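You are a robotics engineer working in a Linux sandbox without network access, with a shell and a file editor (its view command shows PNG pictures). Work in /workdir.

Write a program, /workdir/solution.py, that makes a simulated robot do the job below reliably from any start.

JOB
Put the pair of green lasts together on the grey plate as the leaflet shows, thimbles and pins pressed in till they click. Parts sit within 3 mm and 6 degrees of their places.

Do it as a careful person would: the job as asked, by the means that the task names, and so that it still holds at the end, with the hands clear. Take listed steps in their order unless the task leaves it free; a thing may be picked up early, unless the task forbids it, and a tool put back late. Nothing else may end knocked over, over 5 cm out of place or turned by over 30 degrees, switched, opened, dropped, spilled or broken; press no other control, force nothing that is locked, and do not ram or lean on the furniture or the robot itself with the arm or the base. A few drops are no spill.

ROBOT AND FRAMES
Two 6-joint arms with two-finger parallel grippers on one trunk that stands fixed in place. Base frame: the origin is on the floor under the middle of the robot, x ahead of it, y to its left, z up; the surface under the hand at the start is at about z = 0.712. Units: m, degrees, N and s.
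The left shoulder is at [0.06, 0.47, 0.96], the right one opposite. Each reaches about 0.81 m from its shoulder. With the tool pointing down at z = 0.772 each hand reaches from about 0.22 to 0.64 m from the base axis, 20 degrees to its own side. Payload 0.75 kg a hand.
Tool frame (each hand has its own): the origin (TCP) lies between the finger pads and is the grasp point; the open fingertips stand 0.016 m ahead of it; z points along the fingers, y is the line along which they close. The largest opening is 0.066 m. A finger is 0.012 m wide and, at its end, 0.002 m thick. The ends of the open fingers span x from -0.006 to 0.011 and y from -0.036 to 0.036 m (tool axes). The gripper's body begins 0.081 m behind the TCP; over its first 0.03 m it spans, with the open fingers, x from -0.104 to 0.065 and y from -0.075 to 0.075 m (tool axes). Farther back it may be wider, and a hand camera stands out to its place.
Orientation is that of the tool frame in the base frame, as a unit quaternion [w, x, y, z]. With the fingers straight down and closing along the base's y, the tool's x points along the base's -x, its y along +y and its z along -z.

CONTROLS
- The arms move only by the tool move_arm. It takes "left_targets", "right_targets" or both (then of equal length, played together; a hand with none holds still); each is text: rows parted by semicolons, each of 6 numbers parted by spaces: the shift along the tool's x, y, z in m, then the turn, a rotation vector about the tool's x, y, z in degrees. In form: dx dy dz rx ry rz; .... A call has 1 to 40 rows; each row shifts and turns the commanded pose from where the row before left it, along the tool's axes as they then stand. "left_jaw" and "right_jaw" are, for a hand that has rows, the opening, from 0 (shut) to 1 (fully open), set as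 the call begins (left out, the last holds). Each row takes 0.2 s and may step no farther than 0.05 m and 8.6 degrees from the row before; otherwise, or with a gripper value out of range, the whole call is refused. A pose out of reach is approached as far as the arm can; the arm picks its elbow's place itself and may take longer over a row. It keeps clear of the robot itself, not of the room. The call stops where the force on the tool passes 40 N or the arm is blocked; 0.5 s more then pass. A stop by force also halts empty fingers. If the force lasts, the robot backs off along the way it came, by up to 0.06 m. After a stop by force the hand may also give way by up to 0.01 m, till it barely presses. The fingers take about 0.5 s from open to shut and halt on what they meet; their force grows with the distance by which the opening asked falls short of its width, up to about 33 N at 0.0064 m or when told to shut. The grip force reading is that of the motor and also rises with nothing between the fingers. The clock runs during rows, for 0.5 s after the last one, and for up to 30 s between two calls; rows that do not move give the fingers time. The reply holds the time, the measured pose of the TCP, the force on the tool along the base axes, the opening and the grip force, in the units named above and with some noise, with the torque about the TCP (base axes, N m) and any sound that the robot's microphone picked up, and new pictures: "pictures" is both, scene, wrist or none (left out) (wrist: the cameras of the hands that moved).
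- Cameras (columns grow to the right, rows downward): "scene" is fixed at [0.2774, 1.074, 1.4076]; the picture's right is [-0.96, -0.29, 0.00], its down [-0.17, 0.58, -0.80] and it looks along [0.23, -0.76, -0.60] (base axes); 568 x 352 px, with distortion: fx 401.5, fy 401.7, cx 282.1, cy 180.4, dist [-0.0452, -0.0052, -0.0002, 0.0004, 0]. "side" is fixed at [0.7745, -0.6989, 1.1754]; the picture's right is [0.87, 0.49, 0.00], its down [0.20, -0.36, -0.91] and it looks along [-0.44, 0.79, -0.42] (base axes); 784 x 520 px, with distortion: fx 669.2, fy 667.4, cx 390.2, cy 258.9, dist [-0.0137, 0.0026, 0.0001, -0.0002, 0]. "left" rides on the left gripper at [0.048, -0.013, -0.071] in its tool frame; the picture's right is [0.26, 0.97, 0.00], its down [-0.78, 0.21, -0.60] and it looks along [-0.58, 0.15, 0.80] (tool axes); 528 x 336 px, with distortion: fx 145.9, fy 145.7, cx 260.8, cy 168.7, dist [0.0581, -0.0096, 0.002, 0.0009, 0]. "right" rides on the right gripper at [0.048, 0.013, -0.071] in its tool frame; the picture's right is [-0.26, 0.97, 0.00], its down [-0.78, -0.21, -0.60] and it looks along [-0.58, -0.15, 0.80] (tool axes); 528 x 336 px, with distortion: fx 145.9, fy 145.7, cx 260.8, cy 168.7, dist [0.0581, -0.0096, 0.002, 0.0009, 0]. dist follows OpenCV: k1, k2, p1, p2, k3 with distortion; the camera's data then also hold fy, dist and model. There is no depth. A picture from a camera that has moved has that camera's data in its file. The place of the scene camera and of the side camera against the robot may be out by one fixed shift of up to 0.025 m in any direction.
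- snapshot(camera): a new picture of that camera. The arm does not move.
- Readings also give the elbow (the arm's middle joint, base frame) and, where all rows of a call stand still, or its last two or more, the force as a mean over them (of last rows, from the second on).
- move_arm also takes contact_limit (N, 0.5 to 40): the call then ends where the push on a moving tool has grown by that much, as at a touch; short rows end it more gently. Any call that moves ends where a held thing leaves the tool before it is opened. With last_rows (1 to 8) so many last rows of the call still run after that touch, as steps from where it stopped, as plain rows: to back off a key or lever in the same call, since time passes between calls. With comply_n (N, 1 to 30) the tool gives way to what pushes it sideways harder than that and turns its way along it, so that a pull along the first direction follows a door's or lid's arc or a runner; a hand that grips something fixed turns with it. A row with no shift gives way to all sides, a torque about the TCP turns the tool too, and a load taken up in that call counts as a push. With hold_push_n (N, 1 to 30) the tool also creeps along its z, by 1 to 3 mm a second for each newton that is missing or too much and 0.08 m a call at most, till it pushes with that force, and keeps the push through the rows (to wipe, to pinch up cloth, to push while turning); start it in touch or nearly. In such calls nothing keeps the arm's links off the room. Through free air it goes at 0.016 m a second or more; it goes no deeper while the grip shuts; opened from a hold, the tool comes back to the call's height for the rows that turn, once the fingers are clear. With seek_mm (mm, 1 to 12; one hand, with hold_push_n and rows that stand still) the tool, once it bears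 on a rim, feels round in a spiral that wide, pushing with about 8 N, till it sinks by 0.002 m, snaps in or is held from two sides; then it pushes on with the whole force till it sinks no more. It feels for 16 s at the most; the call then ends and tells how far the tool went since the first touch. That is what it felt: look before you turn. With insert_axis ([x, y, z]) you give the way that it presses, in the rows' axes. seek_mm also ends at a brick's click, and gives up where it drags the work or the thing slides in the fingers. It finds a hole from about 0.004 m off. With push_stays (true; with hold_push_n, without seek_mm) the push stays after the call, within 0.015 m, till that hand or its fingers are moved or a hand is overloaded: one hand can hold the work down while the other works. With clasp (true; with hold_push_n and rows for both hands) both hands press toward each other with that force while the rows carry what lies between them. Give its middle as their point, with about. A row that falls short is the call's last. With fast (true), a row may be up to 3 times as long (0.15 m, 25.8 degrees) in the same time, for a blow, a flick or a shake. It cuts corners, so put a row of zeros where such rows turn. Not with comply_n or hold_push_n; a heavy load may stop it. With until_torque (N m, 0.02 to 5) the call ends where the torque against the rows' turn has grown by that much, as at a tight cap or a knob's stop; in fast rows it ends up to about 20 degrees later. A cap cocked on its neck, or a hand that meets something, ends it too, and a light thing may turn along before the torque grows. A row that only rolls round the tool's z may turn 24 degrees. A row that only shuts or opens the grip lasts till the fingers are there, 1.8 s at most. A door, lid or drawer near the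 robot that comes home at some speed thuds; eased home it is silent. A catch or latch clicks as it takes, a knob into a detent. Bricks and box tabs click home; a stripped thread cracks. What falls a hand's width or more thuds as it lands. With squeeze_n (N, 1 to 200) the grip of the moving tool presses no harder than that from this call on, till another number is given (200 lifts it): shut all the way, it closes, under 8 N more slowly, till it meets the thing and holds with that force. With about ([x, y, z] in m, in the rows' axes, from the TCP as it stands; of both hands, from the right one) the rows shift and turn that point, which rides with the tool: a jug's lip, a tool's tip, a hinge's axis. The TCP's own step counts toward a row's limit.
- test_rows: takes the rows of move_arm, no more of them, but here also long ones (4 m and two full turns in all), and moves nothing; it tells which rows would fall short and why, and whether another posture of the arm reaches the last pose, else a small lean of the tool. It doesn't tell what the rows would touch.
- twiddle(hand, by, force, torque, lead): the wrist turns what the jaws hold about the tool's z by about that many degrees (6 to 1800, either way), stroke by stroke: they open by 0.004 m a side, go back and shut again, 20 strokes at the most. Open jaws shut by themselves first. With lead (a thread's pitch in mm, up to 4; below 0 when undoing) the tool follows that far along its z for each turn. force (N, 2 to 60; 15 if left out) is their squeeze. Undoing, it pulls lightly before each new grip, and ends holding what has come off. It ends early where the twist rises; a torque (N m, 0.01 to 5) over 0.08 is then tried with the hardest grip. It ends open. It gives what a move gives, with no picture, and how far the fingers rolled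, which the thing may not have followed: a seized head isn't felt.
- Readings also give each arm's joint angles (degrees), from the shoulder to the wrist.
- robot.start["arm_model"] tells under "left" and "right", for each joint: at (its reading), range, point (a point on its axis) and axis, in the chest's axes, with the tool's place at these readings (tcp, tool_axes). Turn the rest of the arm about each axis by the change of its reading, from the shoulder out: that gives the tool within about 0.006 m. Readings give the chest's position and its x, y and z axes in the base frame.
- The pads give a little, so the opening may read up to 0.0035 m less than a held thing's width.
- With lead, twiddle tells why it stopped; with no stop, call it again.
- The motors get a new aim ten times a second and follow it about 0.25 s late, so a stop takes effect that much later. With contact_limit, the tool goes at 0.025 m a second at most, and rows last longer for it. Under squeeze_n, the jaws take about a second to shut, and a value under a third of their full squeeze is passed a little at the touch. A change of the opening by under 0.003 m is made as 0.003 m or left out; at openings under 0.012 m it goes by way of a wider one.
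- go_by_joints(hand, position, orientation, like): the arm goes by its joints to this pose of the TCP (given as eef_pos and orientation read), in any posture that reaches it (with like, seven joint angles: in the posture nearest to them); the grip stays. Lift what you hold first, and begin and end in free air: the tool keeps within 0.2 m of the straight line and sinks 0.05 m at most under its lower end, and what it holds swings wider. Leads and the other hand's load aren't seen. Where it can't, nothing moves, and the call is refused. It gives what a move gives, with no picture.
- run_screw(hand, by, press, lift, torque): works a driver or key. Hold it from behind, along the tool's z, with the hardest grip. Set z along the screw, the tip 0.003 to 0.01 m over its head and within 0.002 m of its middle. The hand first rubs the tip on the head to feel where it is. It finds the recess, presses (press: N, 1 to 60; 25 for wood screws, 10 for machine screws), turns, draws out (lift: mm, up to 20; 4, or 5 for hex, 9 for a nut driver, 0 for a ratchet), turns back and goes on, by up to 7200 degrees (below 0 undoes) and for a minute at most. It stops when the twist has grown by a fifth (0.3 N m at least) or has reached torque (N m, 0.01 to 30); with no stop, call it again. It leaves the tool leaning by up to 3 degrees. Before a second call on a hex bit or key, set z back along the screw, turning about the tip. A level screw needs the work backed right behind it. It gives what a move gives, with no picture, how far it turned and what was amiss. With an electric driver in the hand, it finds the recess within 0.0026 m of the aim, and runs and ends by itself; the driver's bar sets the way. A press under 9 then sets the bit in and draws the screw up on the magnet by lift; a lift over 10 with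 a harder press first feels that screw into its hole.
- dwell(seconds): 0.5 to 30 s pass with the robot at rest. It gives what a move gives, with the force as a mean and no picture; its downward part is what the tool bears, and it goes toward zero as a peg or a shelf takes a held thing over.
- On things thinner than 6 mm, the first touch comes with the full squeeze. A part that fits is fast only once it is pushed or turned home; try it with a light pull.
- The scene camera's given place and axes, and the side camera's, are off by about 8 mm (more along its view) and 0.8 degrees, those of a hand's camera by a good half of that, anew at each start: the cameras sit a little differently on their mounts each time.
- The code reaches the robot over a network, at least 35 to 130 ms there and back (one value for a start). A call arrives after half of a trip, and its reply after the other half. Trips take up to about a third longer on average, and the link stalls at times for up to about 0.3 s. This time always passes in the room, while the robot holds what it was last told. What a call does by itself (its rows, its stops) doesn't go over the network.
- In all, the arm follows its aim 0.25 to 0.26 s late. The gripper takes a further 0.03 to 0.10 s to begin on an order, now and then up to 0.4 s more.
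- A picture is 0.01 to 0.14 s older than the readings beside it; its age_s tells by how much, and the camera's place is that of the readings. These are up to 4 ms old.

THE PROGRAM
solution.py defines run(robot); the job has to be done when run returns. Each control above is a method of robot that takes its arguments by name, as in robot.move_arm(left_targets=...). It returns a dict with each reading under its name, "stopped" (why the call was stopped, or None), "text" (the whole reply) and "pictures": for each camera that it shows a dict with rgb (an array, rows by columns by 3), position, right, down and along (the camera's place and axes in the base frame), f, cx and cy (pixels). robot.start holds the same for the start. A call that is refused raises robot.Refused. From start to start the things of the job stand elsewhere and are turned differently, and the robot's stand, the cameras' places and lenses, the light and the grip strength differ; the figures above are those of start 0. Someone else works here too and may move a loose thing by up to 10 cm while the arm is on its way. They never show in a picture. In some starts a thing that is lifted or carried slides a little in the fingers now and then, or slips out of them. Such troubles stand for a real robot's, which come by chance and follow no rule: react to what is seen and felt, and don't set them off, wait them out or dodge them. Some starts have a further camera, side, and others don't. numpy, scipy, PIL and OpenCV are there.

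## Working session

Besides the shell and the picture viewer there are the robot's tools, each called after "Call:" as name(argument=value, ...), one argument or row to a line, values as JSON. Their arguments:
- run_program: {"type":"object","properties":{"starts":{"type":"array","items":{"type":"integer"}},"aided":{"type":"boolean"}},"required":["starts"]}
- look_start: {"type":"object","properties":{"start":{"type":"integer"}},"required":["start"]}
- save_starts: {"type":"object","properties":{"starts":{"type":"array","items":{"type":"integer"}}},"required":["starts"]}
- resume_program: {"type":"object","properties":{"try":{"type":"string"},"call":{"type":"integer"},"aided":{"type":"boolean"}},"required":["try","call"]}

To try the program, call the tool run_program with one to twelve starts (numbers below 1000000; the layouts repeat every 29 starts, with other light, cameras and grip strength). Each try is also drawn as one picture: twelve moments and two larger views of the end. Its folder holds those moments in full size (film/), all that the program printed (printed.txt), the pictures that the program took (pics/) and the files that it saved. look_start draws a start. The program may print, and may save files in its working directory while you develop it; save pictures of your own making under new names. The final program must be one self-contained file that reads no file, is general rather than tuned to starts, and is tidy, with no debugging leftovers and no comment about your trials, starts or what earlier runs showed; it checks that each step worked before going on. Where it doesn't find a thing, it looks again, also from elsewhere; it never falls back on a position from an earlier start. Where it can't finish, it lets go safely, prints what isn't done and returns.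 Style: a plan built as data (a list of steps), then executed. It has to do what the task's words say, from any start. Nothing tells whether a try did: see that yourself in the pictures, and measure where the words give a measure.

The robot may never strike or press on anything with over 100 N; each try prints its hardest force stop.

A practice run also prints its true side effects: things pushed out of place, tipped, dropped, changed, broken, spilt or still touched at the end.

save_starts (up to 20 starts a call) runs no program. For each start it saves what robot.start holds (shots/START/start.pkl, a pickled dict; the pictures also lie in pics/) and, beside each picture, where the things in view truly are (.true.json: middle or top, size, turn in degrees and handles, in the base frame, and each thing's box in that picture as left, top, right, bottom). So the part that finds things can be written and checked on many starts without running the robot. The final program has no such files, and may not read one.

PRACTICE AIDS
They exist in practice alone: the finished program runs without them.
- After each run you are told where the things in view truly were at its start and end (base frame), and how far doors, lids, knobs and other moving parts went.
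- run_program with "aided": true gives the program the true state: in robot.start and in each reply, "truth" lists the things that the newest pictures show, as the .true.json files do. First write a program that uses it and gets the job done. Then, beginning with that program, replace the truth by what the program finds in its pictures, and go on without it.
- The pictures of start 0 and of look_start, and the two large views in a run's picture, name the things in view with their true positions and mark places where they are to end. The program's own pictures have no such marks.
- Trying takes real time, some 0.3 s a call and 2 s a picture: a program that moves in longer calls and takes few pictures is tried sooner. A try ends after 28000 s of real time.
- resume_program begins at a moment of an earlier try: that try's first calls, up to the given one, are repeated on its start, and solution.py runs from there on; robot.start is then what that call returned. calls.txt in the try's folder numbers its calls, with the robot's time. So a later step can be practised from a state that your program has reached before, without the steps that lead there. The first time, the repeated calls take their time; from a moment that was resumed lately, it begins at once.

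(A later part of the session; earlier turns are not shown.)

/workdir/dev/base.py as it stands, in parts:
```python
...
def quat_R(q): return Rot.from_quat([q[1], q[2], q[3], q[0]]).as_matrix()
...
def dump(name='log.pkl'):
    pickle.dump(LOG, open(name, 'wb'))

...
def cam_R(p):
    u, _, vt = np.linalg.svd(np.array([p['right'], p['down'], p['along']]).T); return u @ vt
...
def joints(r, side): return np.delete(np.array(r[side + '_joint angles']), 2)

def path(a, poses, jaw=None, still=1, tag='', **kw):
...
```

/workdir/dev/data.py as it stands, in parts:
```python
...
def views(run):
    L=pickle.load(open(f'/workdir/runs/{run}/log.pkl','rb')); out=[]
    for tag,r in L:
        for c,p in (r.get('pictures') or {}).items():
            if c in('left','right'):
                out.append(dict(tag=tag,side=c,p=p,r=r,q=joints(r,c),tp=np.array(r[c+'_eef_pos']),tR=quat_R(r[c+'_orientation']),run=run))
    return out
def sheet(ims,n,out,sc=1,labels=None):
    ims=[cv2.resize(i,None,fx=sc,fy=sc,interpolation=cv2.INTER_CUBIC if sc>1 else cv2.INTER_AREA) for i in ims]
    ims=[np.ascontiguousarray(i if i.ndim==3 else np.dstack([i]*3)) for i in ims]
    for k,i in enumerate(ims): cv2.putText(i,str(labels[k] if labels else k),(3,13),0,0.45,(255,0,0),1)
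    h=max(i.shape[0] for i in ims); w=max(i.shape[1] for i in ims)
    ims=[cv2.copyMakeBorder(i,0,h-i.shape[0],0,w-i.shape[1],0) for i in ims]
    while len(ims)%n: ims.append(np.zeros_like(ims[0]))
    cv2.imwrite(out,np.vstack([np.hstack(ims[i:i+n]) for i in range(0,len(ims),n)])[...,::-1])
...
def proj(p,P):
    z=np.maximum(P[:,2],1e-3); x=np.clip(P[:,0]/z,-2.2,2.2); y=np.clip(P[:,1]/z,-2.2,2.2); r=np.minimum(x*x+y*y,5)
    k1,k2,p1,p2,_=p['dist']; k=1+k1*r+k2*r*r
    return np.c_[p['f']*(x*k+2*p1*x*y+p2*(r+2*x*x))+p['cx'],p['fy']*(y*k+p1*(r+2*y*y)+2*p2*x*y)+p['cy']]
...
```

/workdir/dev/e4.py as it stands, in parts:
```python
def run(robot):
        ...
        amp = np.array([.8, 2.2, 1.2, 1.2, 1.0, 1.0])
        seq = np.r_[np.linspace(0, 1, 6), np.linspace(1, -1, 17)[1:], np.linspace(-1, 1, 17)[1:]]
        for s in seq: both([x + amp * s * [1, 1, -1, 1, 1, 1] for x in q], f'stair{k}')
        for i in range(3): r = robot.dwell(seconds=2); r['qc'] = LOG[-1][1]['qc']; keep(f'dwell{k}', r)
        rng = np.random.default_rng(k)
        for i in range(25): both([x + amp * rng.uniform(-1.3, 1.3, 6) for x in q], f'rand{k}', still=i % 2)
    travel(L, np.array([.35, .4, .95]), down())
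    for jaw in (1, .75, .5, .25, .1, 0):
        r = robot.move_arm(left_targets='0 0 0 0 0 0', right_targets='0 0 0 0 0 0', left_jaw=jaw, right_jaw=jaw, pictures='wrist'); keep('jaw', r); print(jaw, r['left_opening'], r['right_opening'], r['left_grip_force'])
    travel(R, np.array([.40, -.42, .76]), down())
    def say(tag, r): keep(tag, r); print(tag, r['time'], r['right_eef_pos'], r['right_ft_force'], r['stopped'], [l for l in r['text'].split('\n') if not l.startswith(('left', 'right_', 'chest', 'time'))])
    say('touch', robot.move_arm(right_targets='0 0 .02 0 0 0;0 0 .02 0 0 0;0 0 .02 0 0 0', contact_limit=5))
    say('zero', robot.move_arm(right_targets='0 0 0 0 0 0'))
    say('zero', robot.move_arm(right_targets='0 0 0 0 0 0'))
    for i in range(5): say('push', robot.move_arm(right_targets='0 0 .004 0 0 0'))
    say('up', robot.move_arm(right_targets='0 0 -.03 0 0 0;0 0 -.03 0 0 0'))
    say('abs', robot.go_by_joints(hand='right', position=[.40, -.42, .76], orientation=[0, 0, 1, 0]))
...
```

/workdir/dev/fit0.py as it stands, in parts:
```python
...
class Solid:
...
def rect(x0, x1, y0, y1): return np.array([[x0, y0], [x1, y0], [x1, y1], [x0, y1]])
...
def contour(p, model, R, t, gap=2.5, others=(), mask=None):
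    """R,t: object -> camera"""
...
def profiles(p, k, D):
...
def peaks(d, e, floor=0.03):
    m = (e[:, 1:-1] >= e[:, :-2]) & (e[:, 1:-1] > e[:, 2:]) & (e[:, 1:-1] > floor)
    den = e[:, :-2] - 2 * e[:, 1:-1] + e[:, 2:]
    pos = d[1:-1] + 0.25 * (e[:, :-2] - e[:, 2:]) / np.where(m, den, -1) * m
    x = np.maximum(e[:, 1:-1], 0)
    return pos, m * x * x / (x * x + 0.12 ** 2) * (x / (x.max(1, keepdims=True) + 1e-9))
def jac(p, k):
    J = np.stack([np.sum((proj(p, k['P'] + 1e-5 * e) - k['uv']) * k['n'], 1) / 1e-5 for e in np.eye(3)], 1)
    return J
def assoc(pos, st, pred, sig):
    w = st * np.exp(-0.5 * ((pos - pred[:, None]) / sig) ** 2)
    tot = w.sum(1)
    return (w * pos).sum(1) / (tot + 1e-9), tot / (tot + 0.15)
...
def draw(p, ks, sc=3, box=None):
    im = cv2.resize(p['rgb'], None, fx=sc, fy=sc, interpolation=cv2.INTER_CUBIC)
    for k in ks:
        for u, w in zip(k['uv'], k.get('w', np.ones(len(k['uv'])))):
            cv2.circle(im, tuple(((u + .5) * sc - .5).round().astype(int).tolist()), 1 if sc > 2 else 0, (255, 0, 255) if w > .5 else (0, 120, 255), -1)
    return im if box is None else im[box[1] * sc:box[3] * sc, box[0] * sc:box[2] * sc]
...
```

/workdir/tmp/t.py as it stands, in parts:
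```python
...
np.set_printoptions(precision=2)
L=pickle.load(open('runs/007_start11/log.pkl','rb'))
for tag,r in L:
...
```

View /workdir/tmp/a.png

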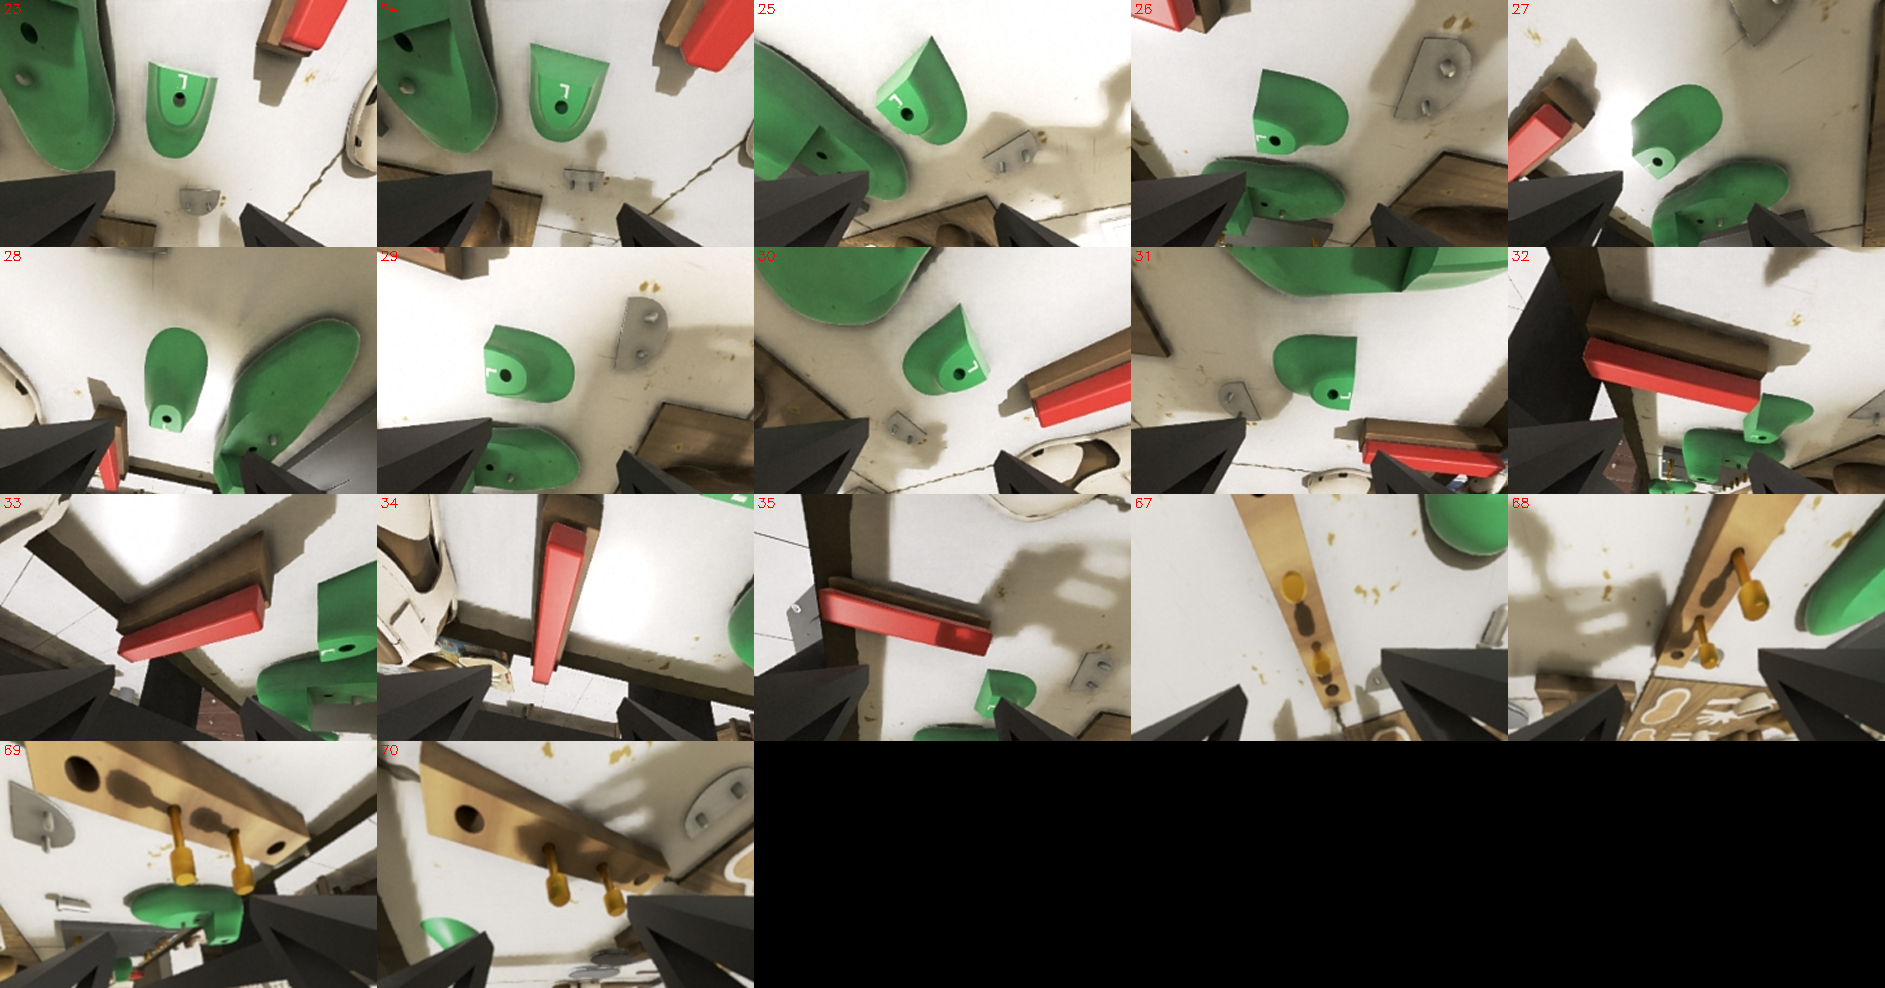

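View /workdir/tmp/b.png

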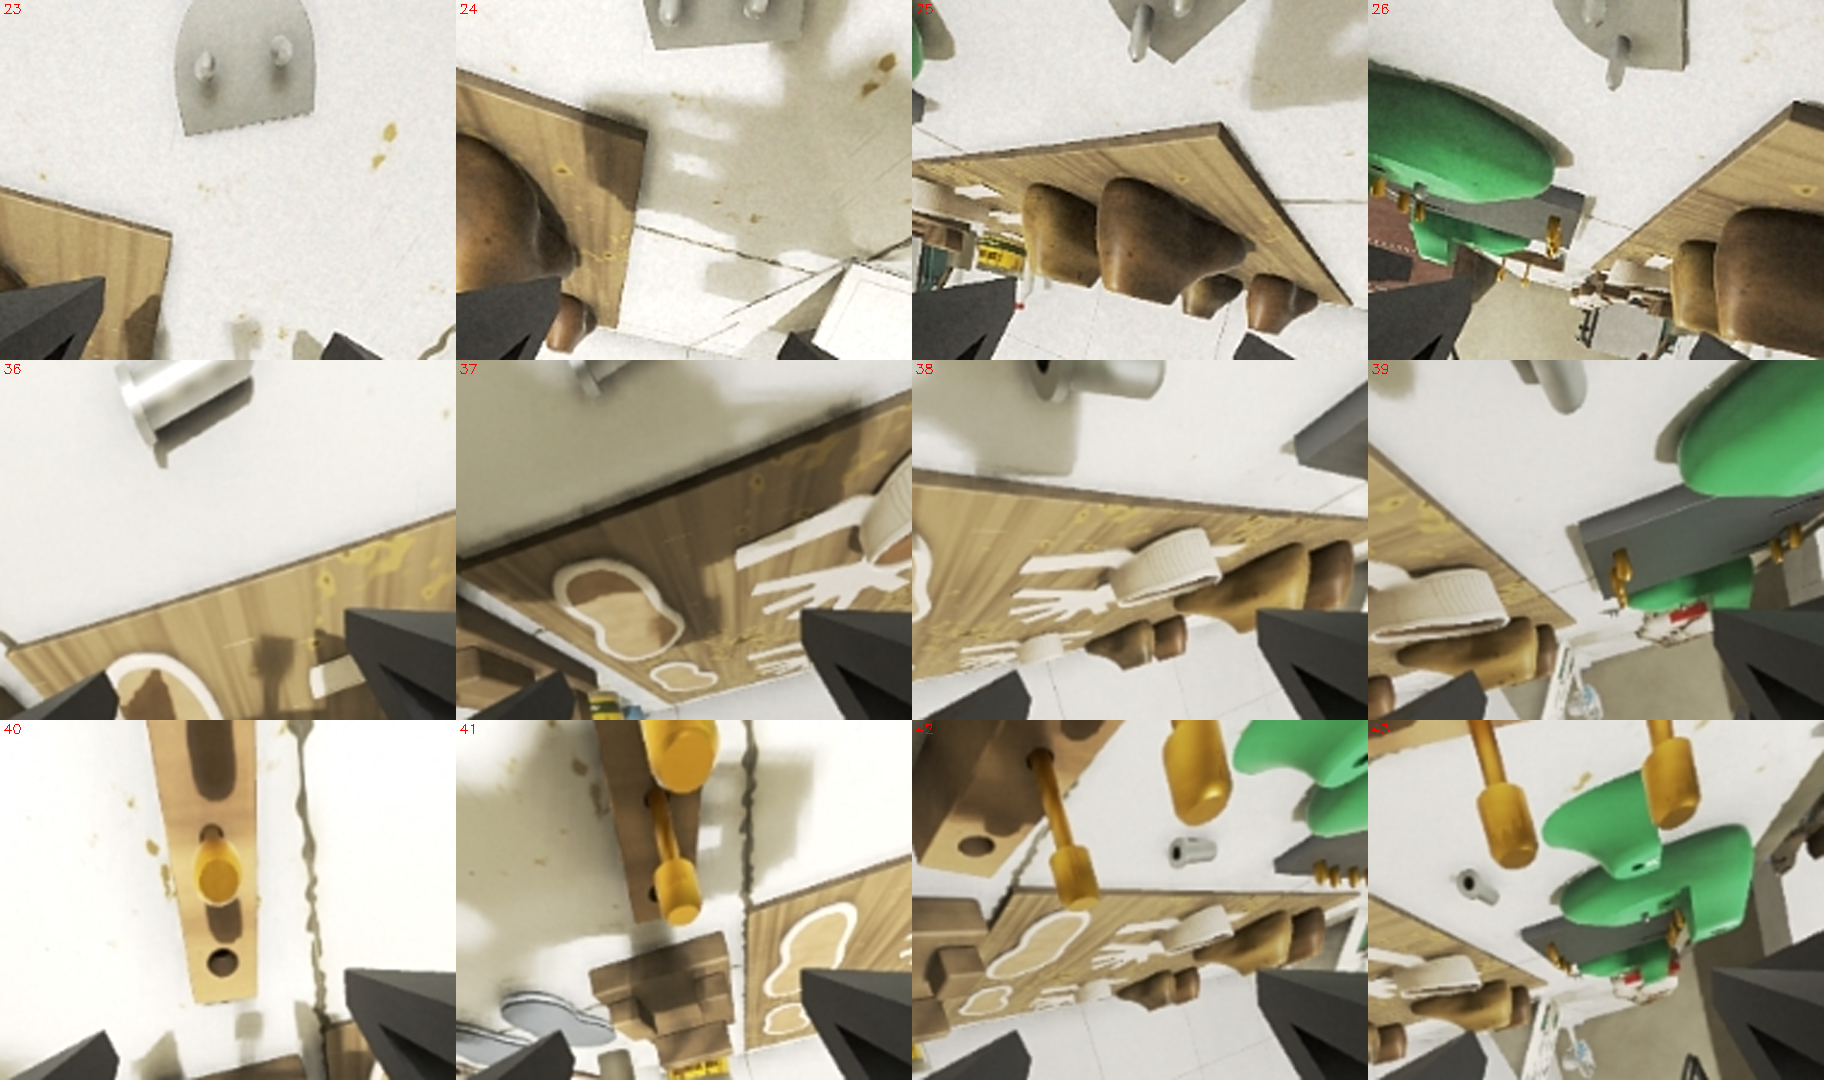

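View /workdir/tmp/c.png

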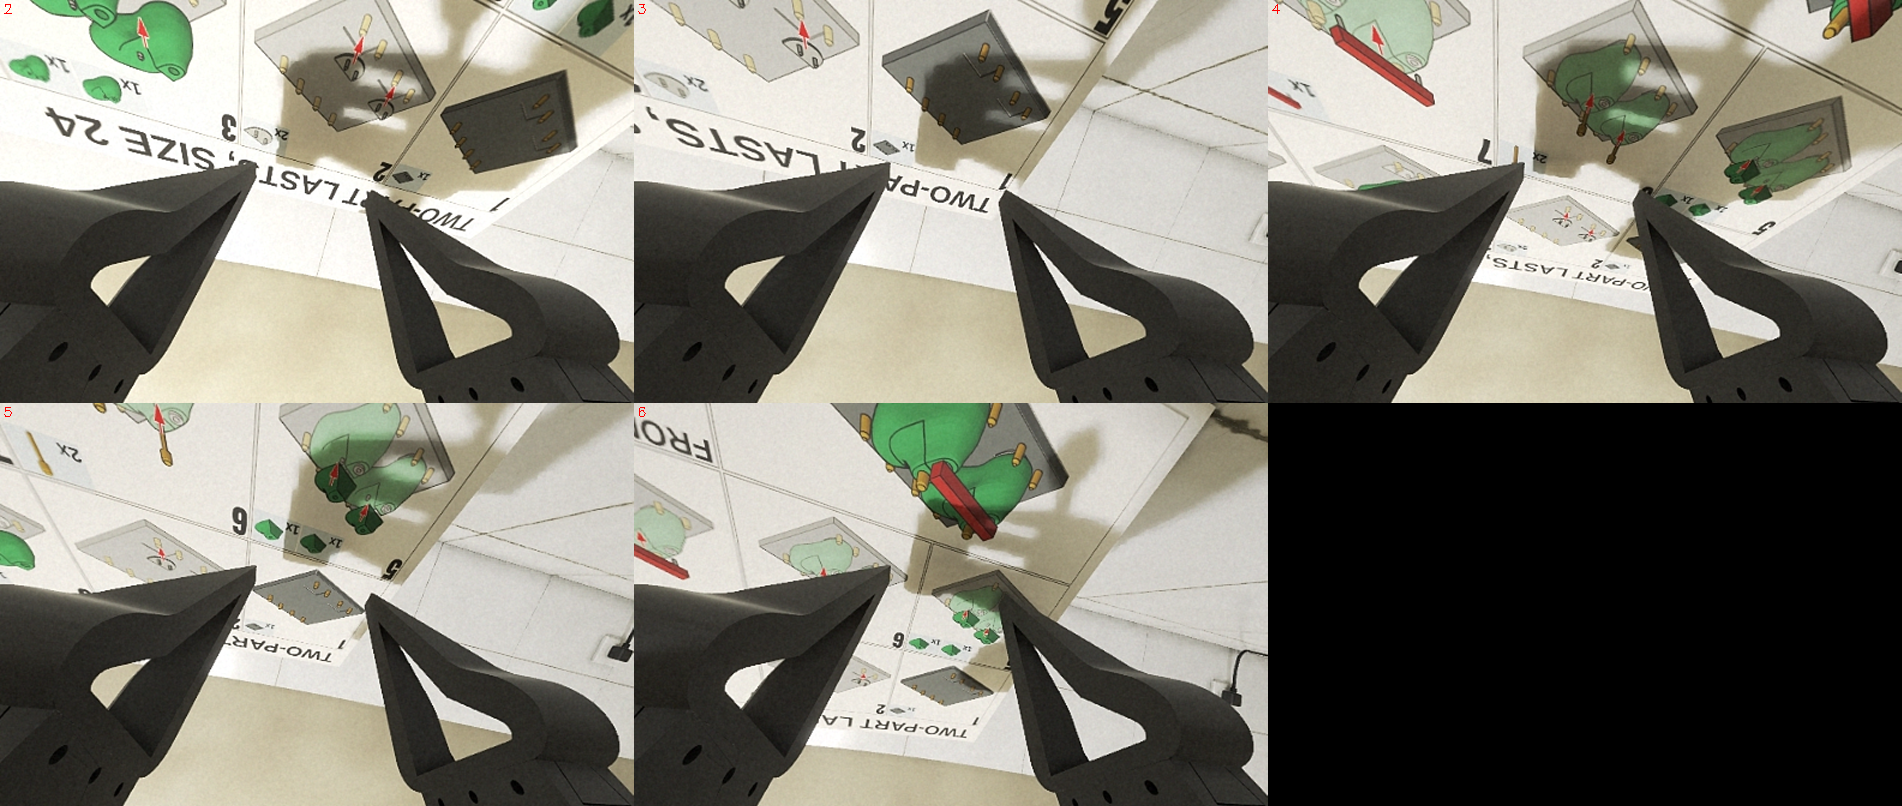

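```bash
cd /workdir; cat > tmp/ls.py <<'E'
import sys; sys.path.insert(0,'dev')
from data import *
V=views('007_start11')
print([(i,v['tag'],v['side'],v['r'][v['side']+'_opening']) for i,v in enumerate(V)])
W=[v for v in V if v['tag']=='jaw']
g=lambda a:(255*(a/255.)**.55).astype(np.uint8)
sheet([g(v['p']['rgb']) for v in W[:6]],3,'tmp/a.png',1.2)
im=g(W[0]['p']['rgb'])[100:336]
im=cv2.resize(im,None,fx=3.6,fy=3.6,interpolation=cv2.INTER_CUBIC)
for x in range(0,528,20): cv2.putText(im,str(x),(int((x+.5)*3.6),10),0,.35,(255,0,0)); cv2.line(im,(int((x+.5)*3.6),0),(int((x+.5)*3.6),20),(255,0,0))
for y in range(100,336,20): cv2.putText(im,str(y),(0,int((y-100+.5)*3.6)),0,.35,(255,0,0)); cv2.line(im,(0,int((y-100+.5)*3.6)),(30,int((y-100+.5)*3.6)),(255,0,0))
cv2.imwrite('tmp/b.png',im[...,::-1])
E
python3 tmp/ls.py
```

```text
[(0, 'start', 'right', 0.066), (1, 'start', 'left', 0.066), (2, 'jaw', 'right', 0.066), (3, 'jaw', 'left', 0.066), (4, 'jaw', 'right', 0.0502), (5, 'jaw', 'left', 0.0502), (6, 'jaw', 'right', 0.033), (7, 'jaw', 'left', 0.033), (8, 'jaw', 'right', 0.0172), (9, 'jaw', 'left', 0.0172), (10, 'jaw', 'right', 0.0059), (11, 'jaw', 'left', 0.0059), (12, 'jaw', 'right', 0.0), (13, 'jaw', 'left', 0.0)]
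```

View /workdir/tmp/a.png

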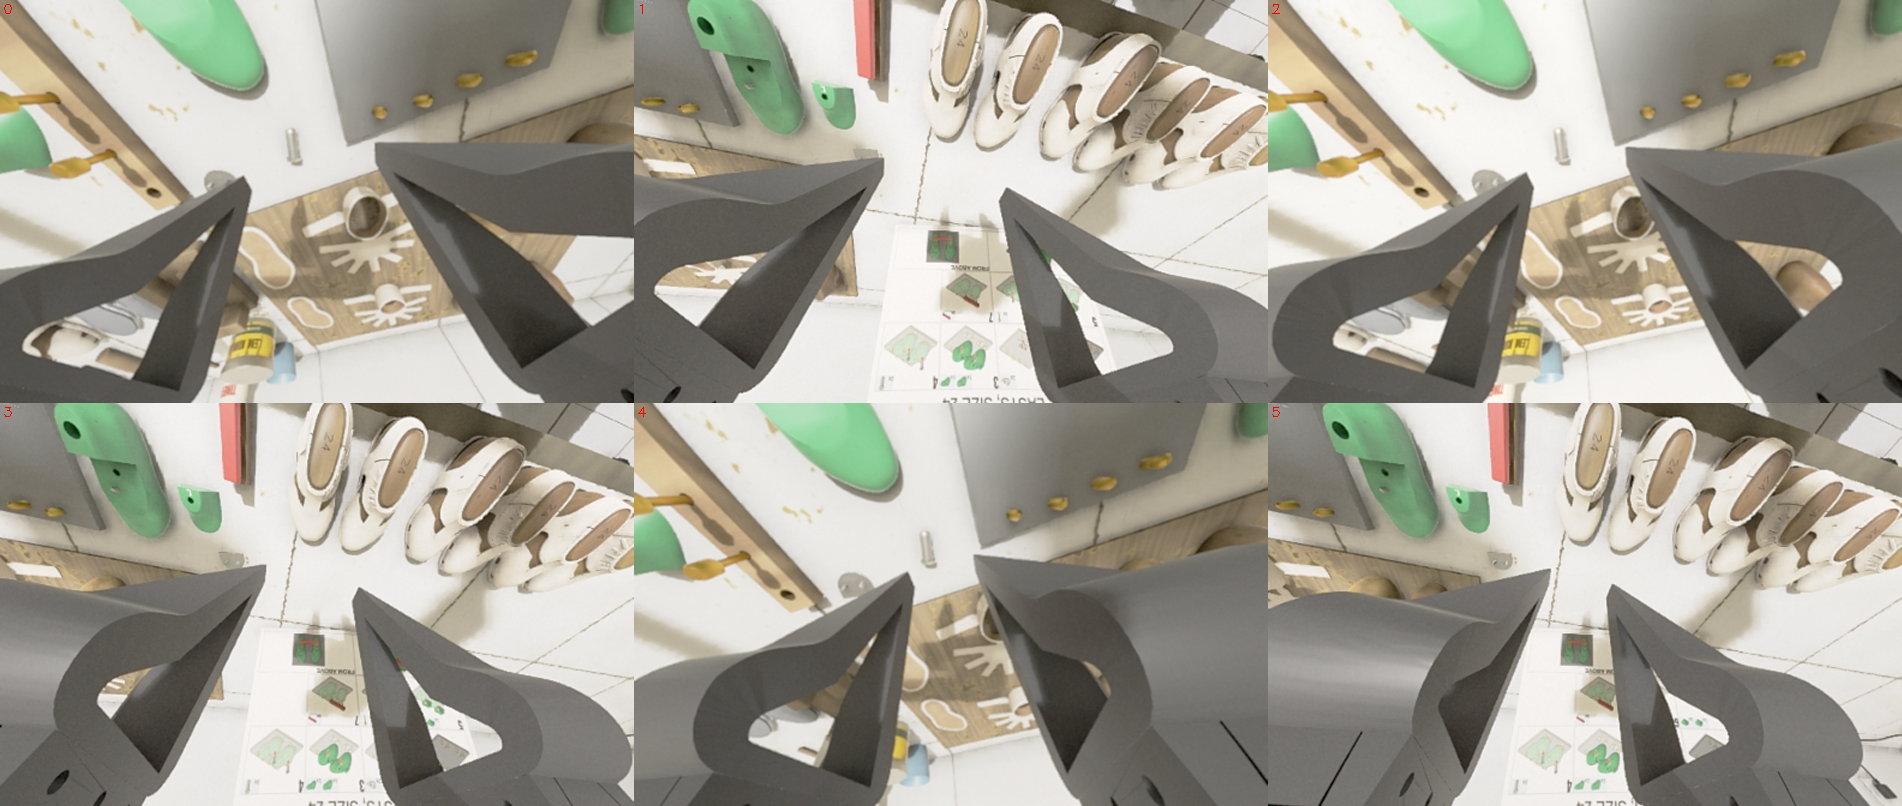

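View /workdir/tmp/b.png

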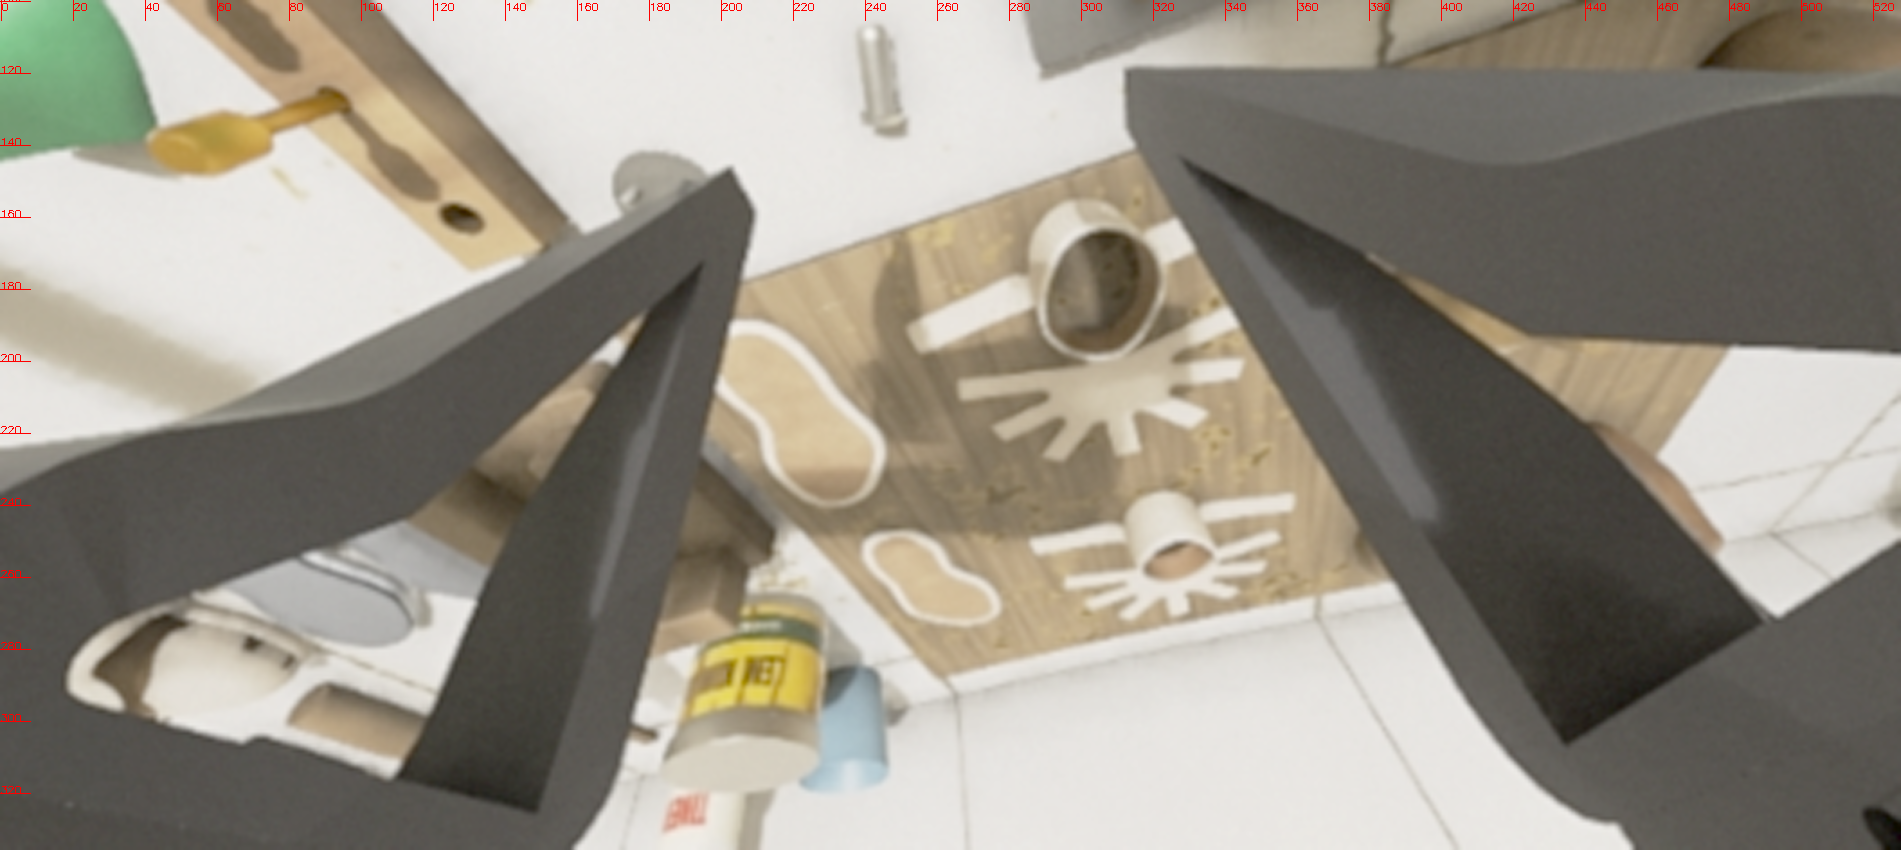

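```bash
cd /workdir; cat > tmp/ls.py <<'E'
import sys; sys.path.insert(0,'dev')
from data import *
V=views('007_start11')
W=[v for v in V if v['tag']=='jaw']
g=lambda a:(255*(a/255.)**.5).astype(np.uint8)
ims=[]
for v in W[:4]:
    p=v['p']; mp=v['tR'].T@(p['position']-v['tp']); mR=v['tR'].T@cam_R(p); o=v['r'][v['side']+'_opening']; print(mp,o)
    for s in(-1,1):
        X,Z=np.meshgrid(np.arange(-.045,.045,.0002),np.arange(-.08,.025,.0002))
        P=np.stack([X,np.full_like(X,s*o/2),Z],-1).reshape(-1,3)
        uv=proj(p,(P-mp)@mR).reshape(*X.shape,2).astype(np.float32)
        im=g(cv2.remap(p['rgb'],uv[...,0],uv[...,1],cv2.INTER_CUBIC))
        for x in range(-40,41,10): cv2.line(im,(int((x+45)*5),0),(int((x+45)*5),600),(255,0,0) if x==0 else (0,100,255))
        for x in range(-80,21,10): cv2.line(im,(0,int((x+80)*5)),(600,int((x+80)*5)),(255,0,0) if x==0 else (0,100,255))
        ims.append(im)
sheet(ims,4,'tmp/a.png',1)
E
python3 tmp/ls.py
```

```text
[ 0.0483  0.0122 -0.0703] 0.066
[ 0.0473 -0.012  -0.0718] 0.066
[ 0.0483  0.0126 -0.0704] 0.0502
[ 0.0473 -0.0118 -0.0718] 0.0502
```

View /workdir/tmp/a.png

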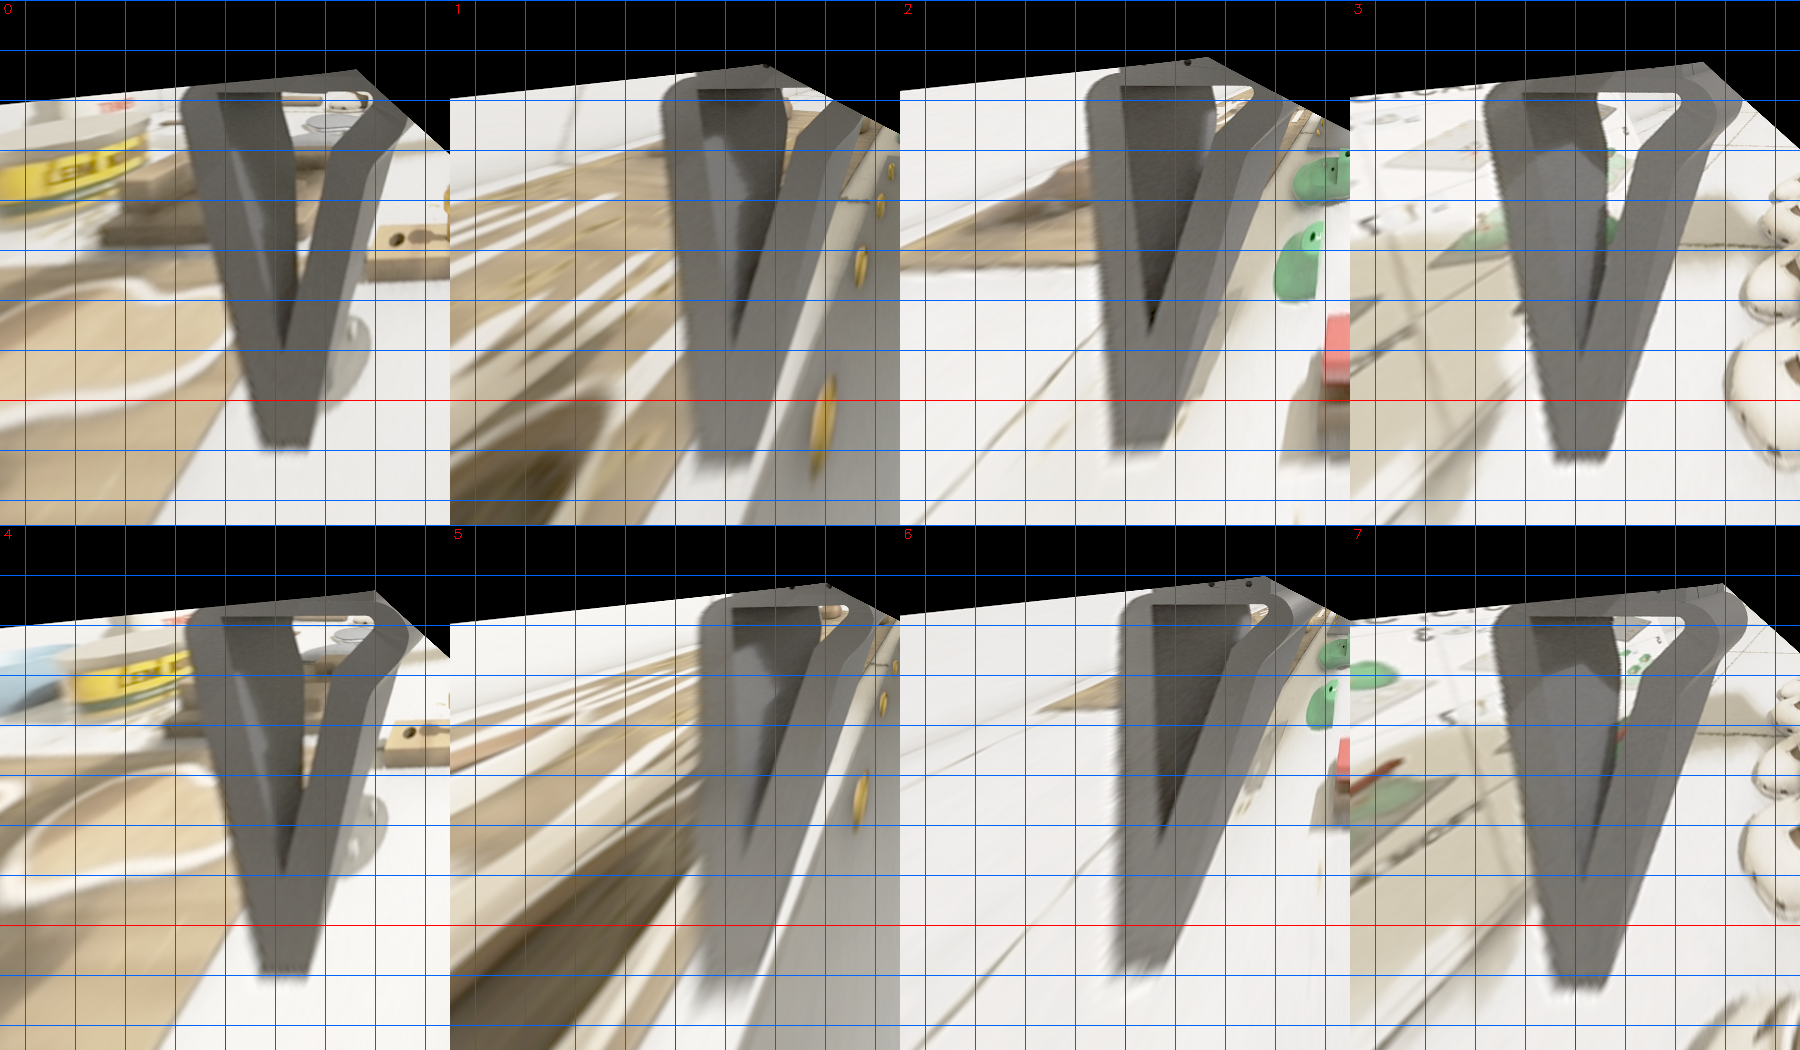

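```bash
cd /workdir; cat >> dev/fit0.py <<'E'

def gn(V, x, prior, state, idx, sigs, h=1e-5, verbose=True, wt=0.3):
    """state(x,v)->(model,R,t); idx(v)->param indices; prior(x)->residual vector (or (r,J))"""
    x = np.array(x, float); n = len(x)
    for sig in sigs:
        r0 = prior(x)
        if isinstance(r0, tuple): r0, Jp = r0
        else: Jp = np.stack([(prior(x + h * e) - r0) / h for e in np.eye(n)], 1)
        data = []
        for v in V:
            model, R, t = state(x, v); p = v['p']
            k = contour(p, model, R, t, mask=v.get('mask'), others=v.get('others', ()), gap=v.get('gap', 2.5)); v['k'] = k
            if len(k['P']) < 6: v['rms'] = v['w'] = 0; continue
            pos, st = peaks(*profiles(p, k, np.ceil(2.5 * sig + 1)))
            J3 = jac(p, k); I = np.array(idx(v)); J = []
            for i in I:
                y = x.copy(); y[i] += h; m2, R2, t2 = state(y, v); W = np.concatenate([s.v for s in m2])
                P = (W[k['A']] * (1 - k['f']) + W[k['B']] * k['f']) @ R2.T + t2
                J.append(np.sum((P - k['P']) * J3, 1) / h)
            data.append((v, I, np.stack(J, 1), pos, st))
        dx = np.zeros(n)
        for it in range(4):
            H = Jp.T @ Jp; b = -Jp.T @ r0
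            for v, I, J, pos, st in data:
                mu, w = assoc(pos, st, J @ dx[I], sig); ww = wt * w / sig ** 2
                H[np.ix_(I, I)] += J.T @ (J * ww[:, None]); b[I] += J.T @ (ww * mu)
                e = mu - J @ dx[I]; v['rms'] = np.sqrt(np.sum(w * e ** 2) / (w.sum() + 1e-9)); v['w'] = w.mean(); v['k']['w'] = w; v['k']['mu'] = e
            dx = np.linalg.solve(H, b)
        x += dx
        if verbose: print(sig, 'rms', round(np.mean([v['rms'] for v in V]), 3), 'w', round(np.mean([v['w'] for v in V]), 3), flush=True)
    return x, np.sqrt(np.diag(np.linalg.inv(H)))
def rvr(v): return cv2.Rodrigues(np.array(v, float))[0]
def shots(s):
    r = pickle.load(open(f'/workdir/shots/{s}/start.pkl', 'rb'))
    return [dict(tag='start', side=c, p=r['pictures'][c], r=r, q=joints(r, c), tp=np.array(r[c + '_eef_pos']), tR=quat_R(r[c + '_orientation']), run=f's{s}') for c in ('left', 'right')]
def mount(v): return v['tR'].T @ cam_R(v['p']), v['tR'].T @ (v['p']['position'] - v['tp'])
E
cat > tmp/finger.py <<'E'
import sys; sys.path.insert(0,'dev')
from fit0 import *
from functools import lru_cache
np.set_printoptions(precision=2)
ZS=np.array([16,-5,-25,-45])*1e-3
@lru_cache(400)
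def finger(th,o):
    a=np.array(th[:16]).reshape(4,4); zs=ZS.copy(); zs[0]=th[16]; out=[]
    for s in(-1,1):
        rings=[np.c_[rect(x0,x1,s*(o/2+y0),s*(o/2+y1)),[z]*4] for (x0,x1,y0,y1),z in zip(a,zs)]
        rings=[np.tile(rings[0].mean(0),(4,1))]+rings+[np.tile(rings[-1].mean(0),(4,1))]
        out.append(Solid(rings,'dark'))
    return out
th0=np.r_[np.array([[-5,5,0,2],[-8,9,0,5],[-12,14,0,8],[-16,19,0,11]]).ravel(),16]*1e-3
def fm(v):
    m=np.zeros((336,528),bool); m[275:]=1; m[:,:50]=1; m[:,-50:]=1; return m
if __name__=='__main__':
  V=[v for v in views('007_start11') if v['tag']=='jaw' and v['r'][v['side']+'_opening']>.003]
  for v in V: v['g']=0+(v['side']=='right'); v['o']=v['r'][v['side']+'_opening']
  G=[mount(V[1]),mount(V[0])]
  for s in range(29):
    if s==11: continue
    for v in shots(s): v['g']=len(G); v['o']=.066; G.append(mount(v)); V.append(v)
  x=np.r_[th0,np.zeros(6*len(G))]
  def state(x,v):
    d=x[17+6*v['g']:][:6]; mR,mp=G[v['g']]; R=(rvr(d[3:])@mR).T
    return finger(tuple(x[:17]),v['o']),R,-R@(mp+d[:3])
  for v in V: v['mask']=fm(v); v['gap']=4
  sg=np.r_[[.003]*16,.003,np.tile([.004]*3+[.008]*3,len(G))]; sg[2]=1e-5; x0=x.copy()
  prior=lambda x:((x-x0)/sg,np.diag(1/sg))
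  pose=lambda v:list(range(17+6*v['g'],23+6*v['g']))
  x,s=gn(V,x,prior,state,pose,(14,12,10,8,6,5))
  x,s=gn(V,x,prior,state,lambda v:list(range(17))+pose(v),(5,4,3,2,2,1.5,1.5,1,1,1))
  print(x[:16].reshape(4,4)*1e3,x[16]*1e3,s[:17]*1e3)
  d=x[17:].reshape(-1,6)*[1e3,1e3,1e3,57.3,57.3,57.3]; print(d[:8],d.mean(0),d.std(0)); print(np.array([v['w'] for v in V]))
  pickle.dump((x,G),open('tmp/finger.pkl','wb'))
  sheet([draw(v['p'],[v['k']],2,(40,100,490,300)) for v in V[:16]],4,'tmp/a.png',.53)
E
time python3 tmp/finger.py
```

```text
14 rms 7.614 w 0.808
12 rms 6.615 w 0.799
10 rms 5.635 w 0.787
8 rms 4.668 w 0.764
6 rms 3.767 w 0.73
5 rms 3.31 w 0.705
5 rms 2.887 w 0.714
4 rms 2.389 w 0.692
3 rms 1.866 w 0.658
2 rms 1.355 w 0.612
2 rms 1.309 w 0.616
1.5 rms 1.061 w 0.587
1.5 rms 1.035 w 0.59
1 rms 0.777 w 0.545
1 rms 0.739 w 0.549
1 rms 0.729 w 0.552
[[ -3.38   5.66   0.     2.27]
 [-11.92  10.46   2.57   9.25]
 [-18.38  13.7    4.1   20.2 ]
 [-25.79  21.54   6.21  17.31]] 15.332503412632038 [0.51 0.5  0.01 0.44 0.57 0.5  0.15 0.49 0.53 0.48 0.11 0.24 0.51 0.48 0.1  0.12 0.22]
[[ -0.64   0.63   1.78   0.34   0.72  -0.16]
 [ -9.39  -0.88   4.9   -0.86  -0.35  -0.55]
 [  4.06  -2.43  -1.99   0.11   0.28   0.04]
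 [  8.05   7.12 -10.91  -0.05  -0.12  -0.05]
 [  0.25  -3.82  -1.    -0.52   0.35  -0.69]
 [ -5.28   1.56   0.06   0.58  -0.05   0.63]
 [ -2.9   -2.61   4.39   0.52   0.41   0.02]
 [ 14.08  -1.9    2.17   0.21   0.32   0.06]] [ 0.43  0.48 -1.07 -0.    0.02 -0.06] [5.66 4.95 4.65 0.4  0.27 0.39]
[0.58 0.62 0.57 0.6  0.56 0.6  0.57 0.59 0.58 0.58 0.65 0.36 0.57 0.69 0.62 0.31 0.58 0.35 0.62 0.33 0.63 0.59 0.62 0.65 0.62 0.64 0.64 0.63 0.65 0.56 0.64
 0.6  0.63 0.35 0.64 0.65 0.25 0.28 0.61 0.58 0.64 0.58 0.81 0.55 0.51 0.34 0.56 0.32 0.58 0.28 0.5  0.65 0.58 0.57 0.4  0.37 0.61 0.56 0.65 0.6  0.59 0.59
 0.66 0.64 0.58 0.31]
real	0m6.631s
user	0m8.504s
sys	0m0.347s
```

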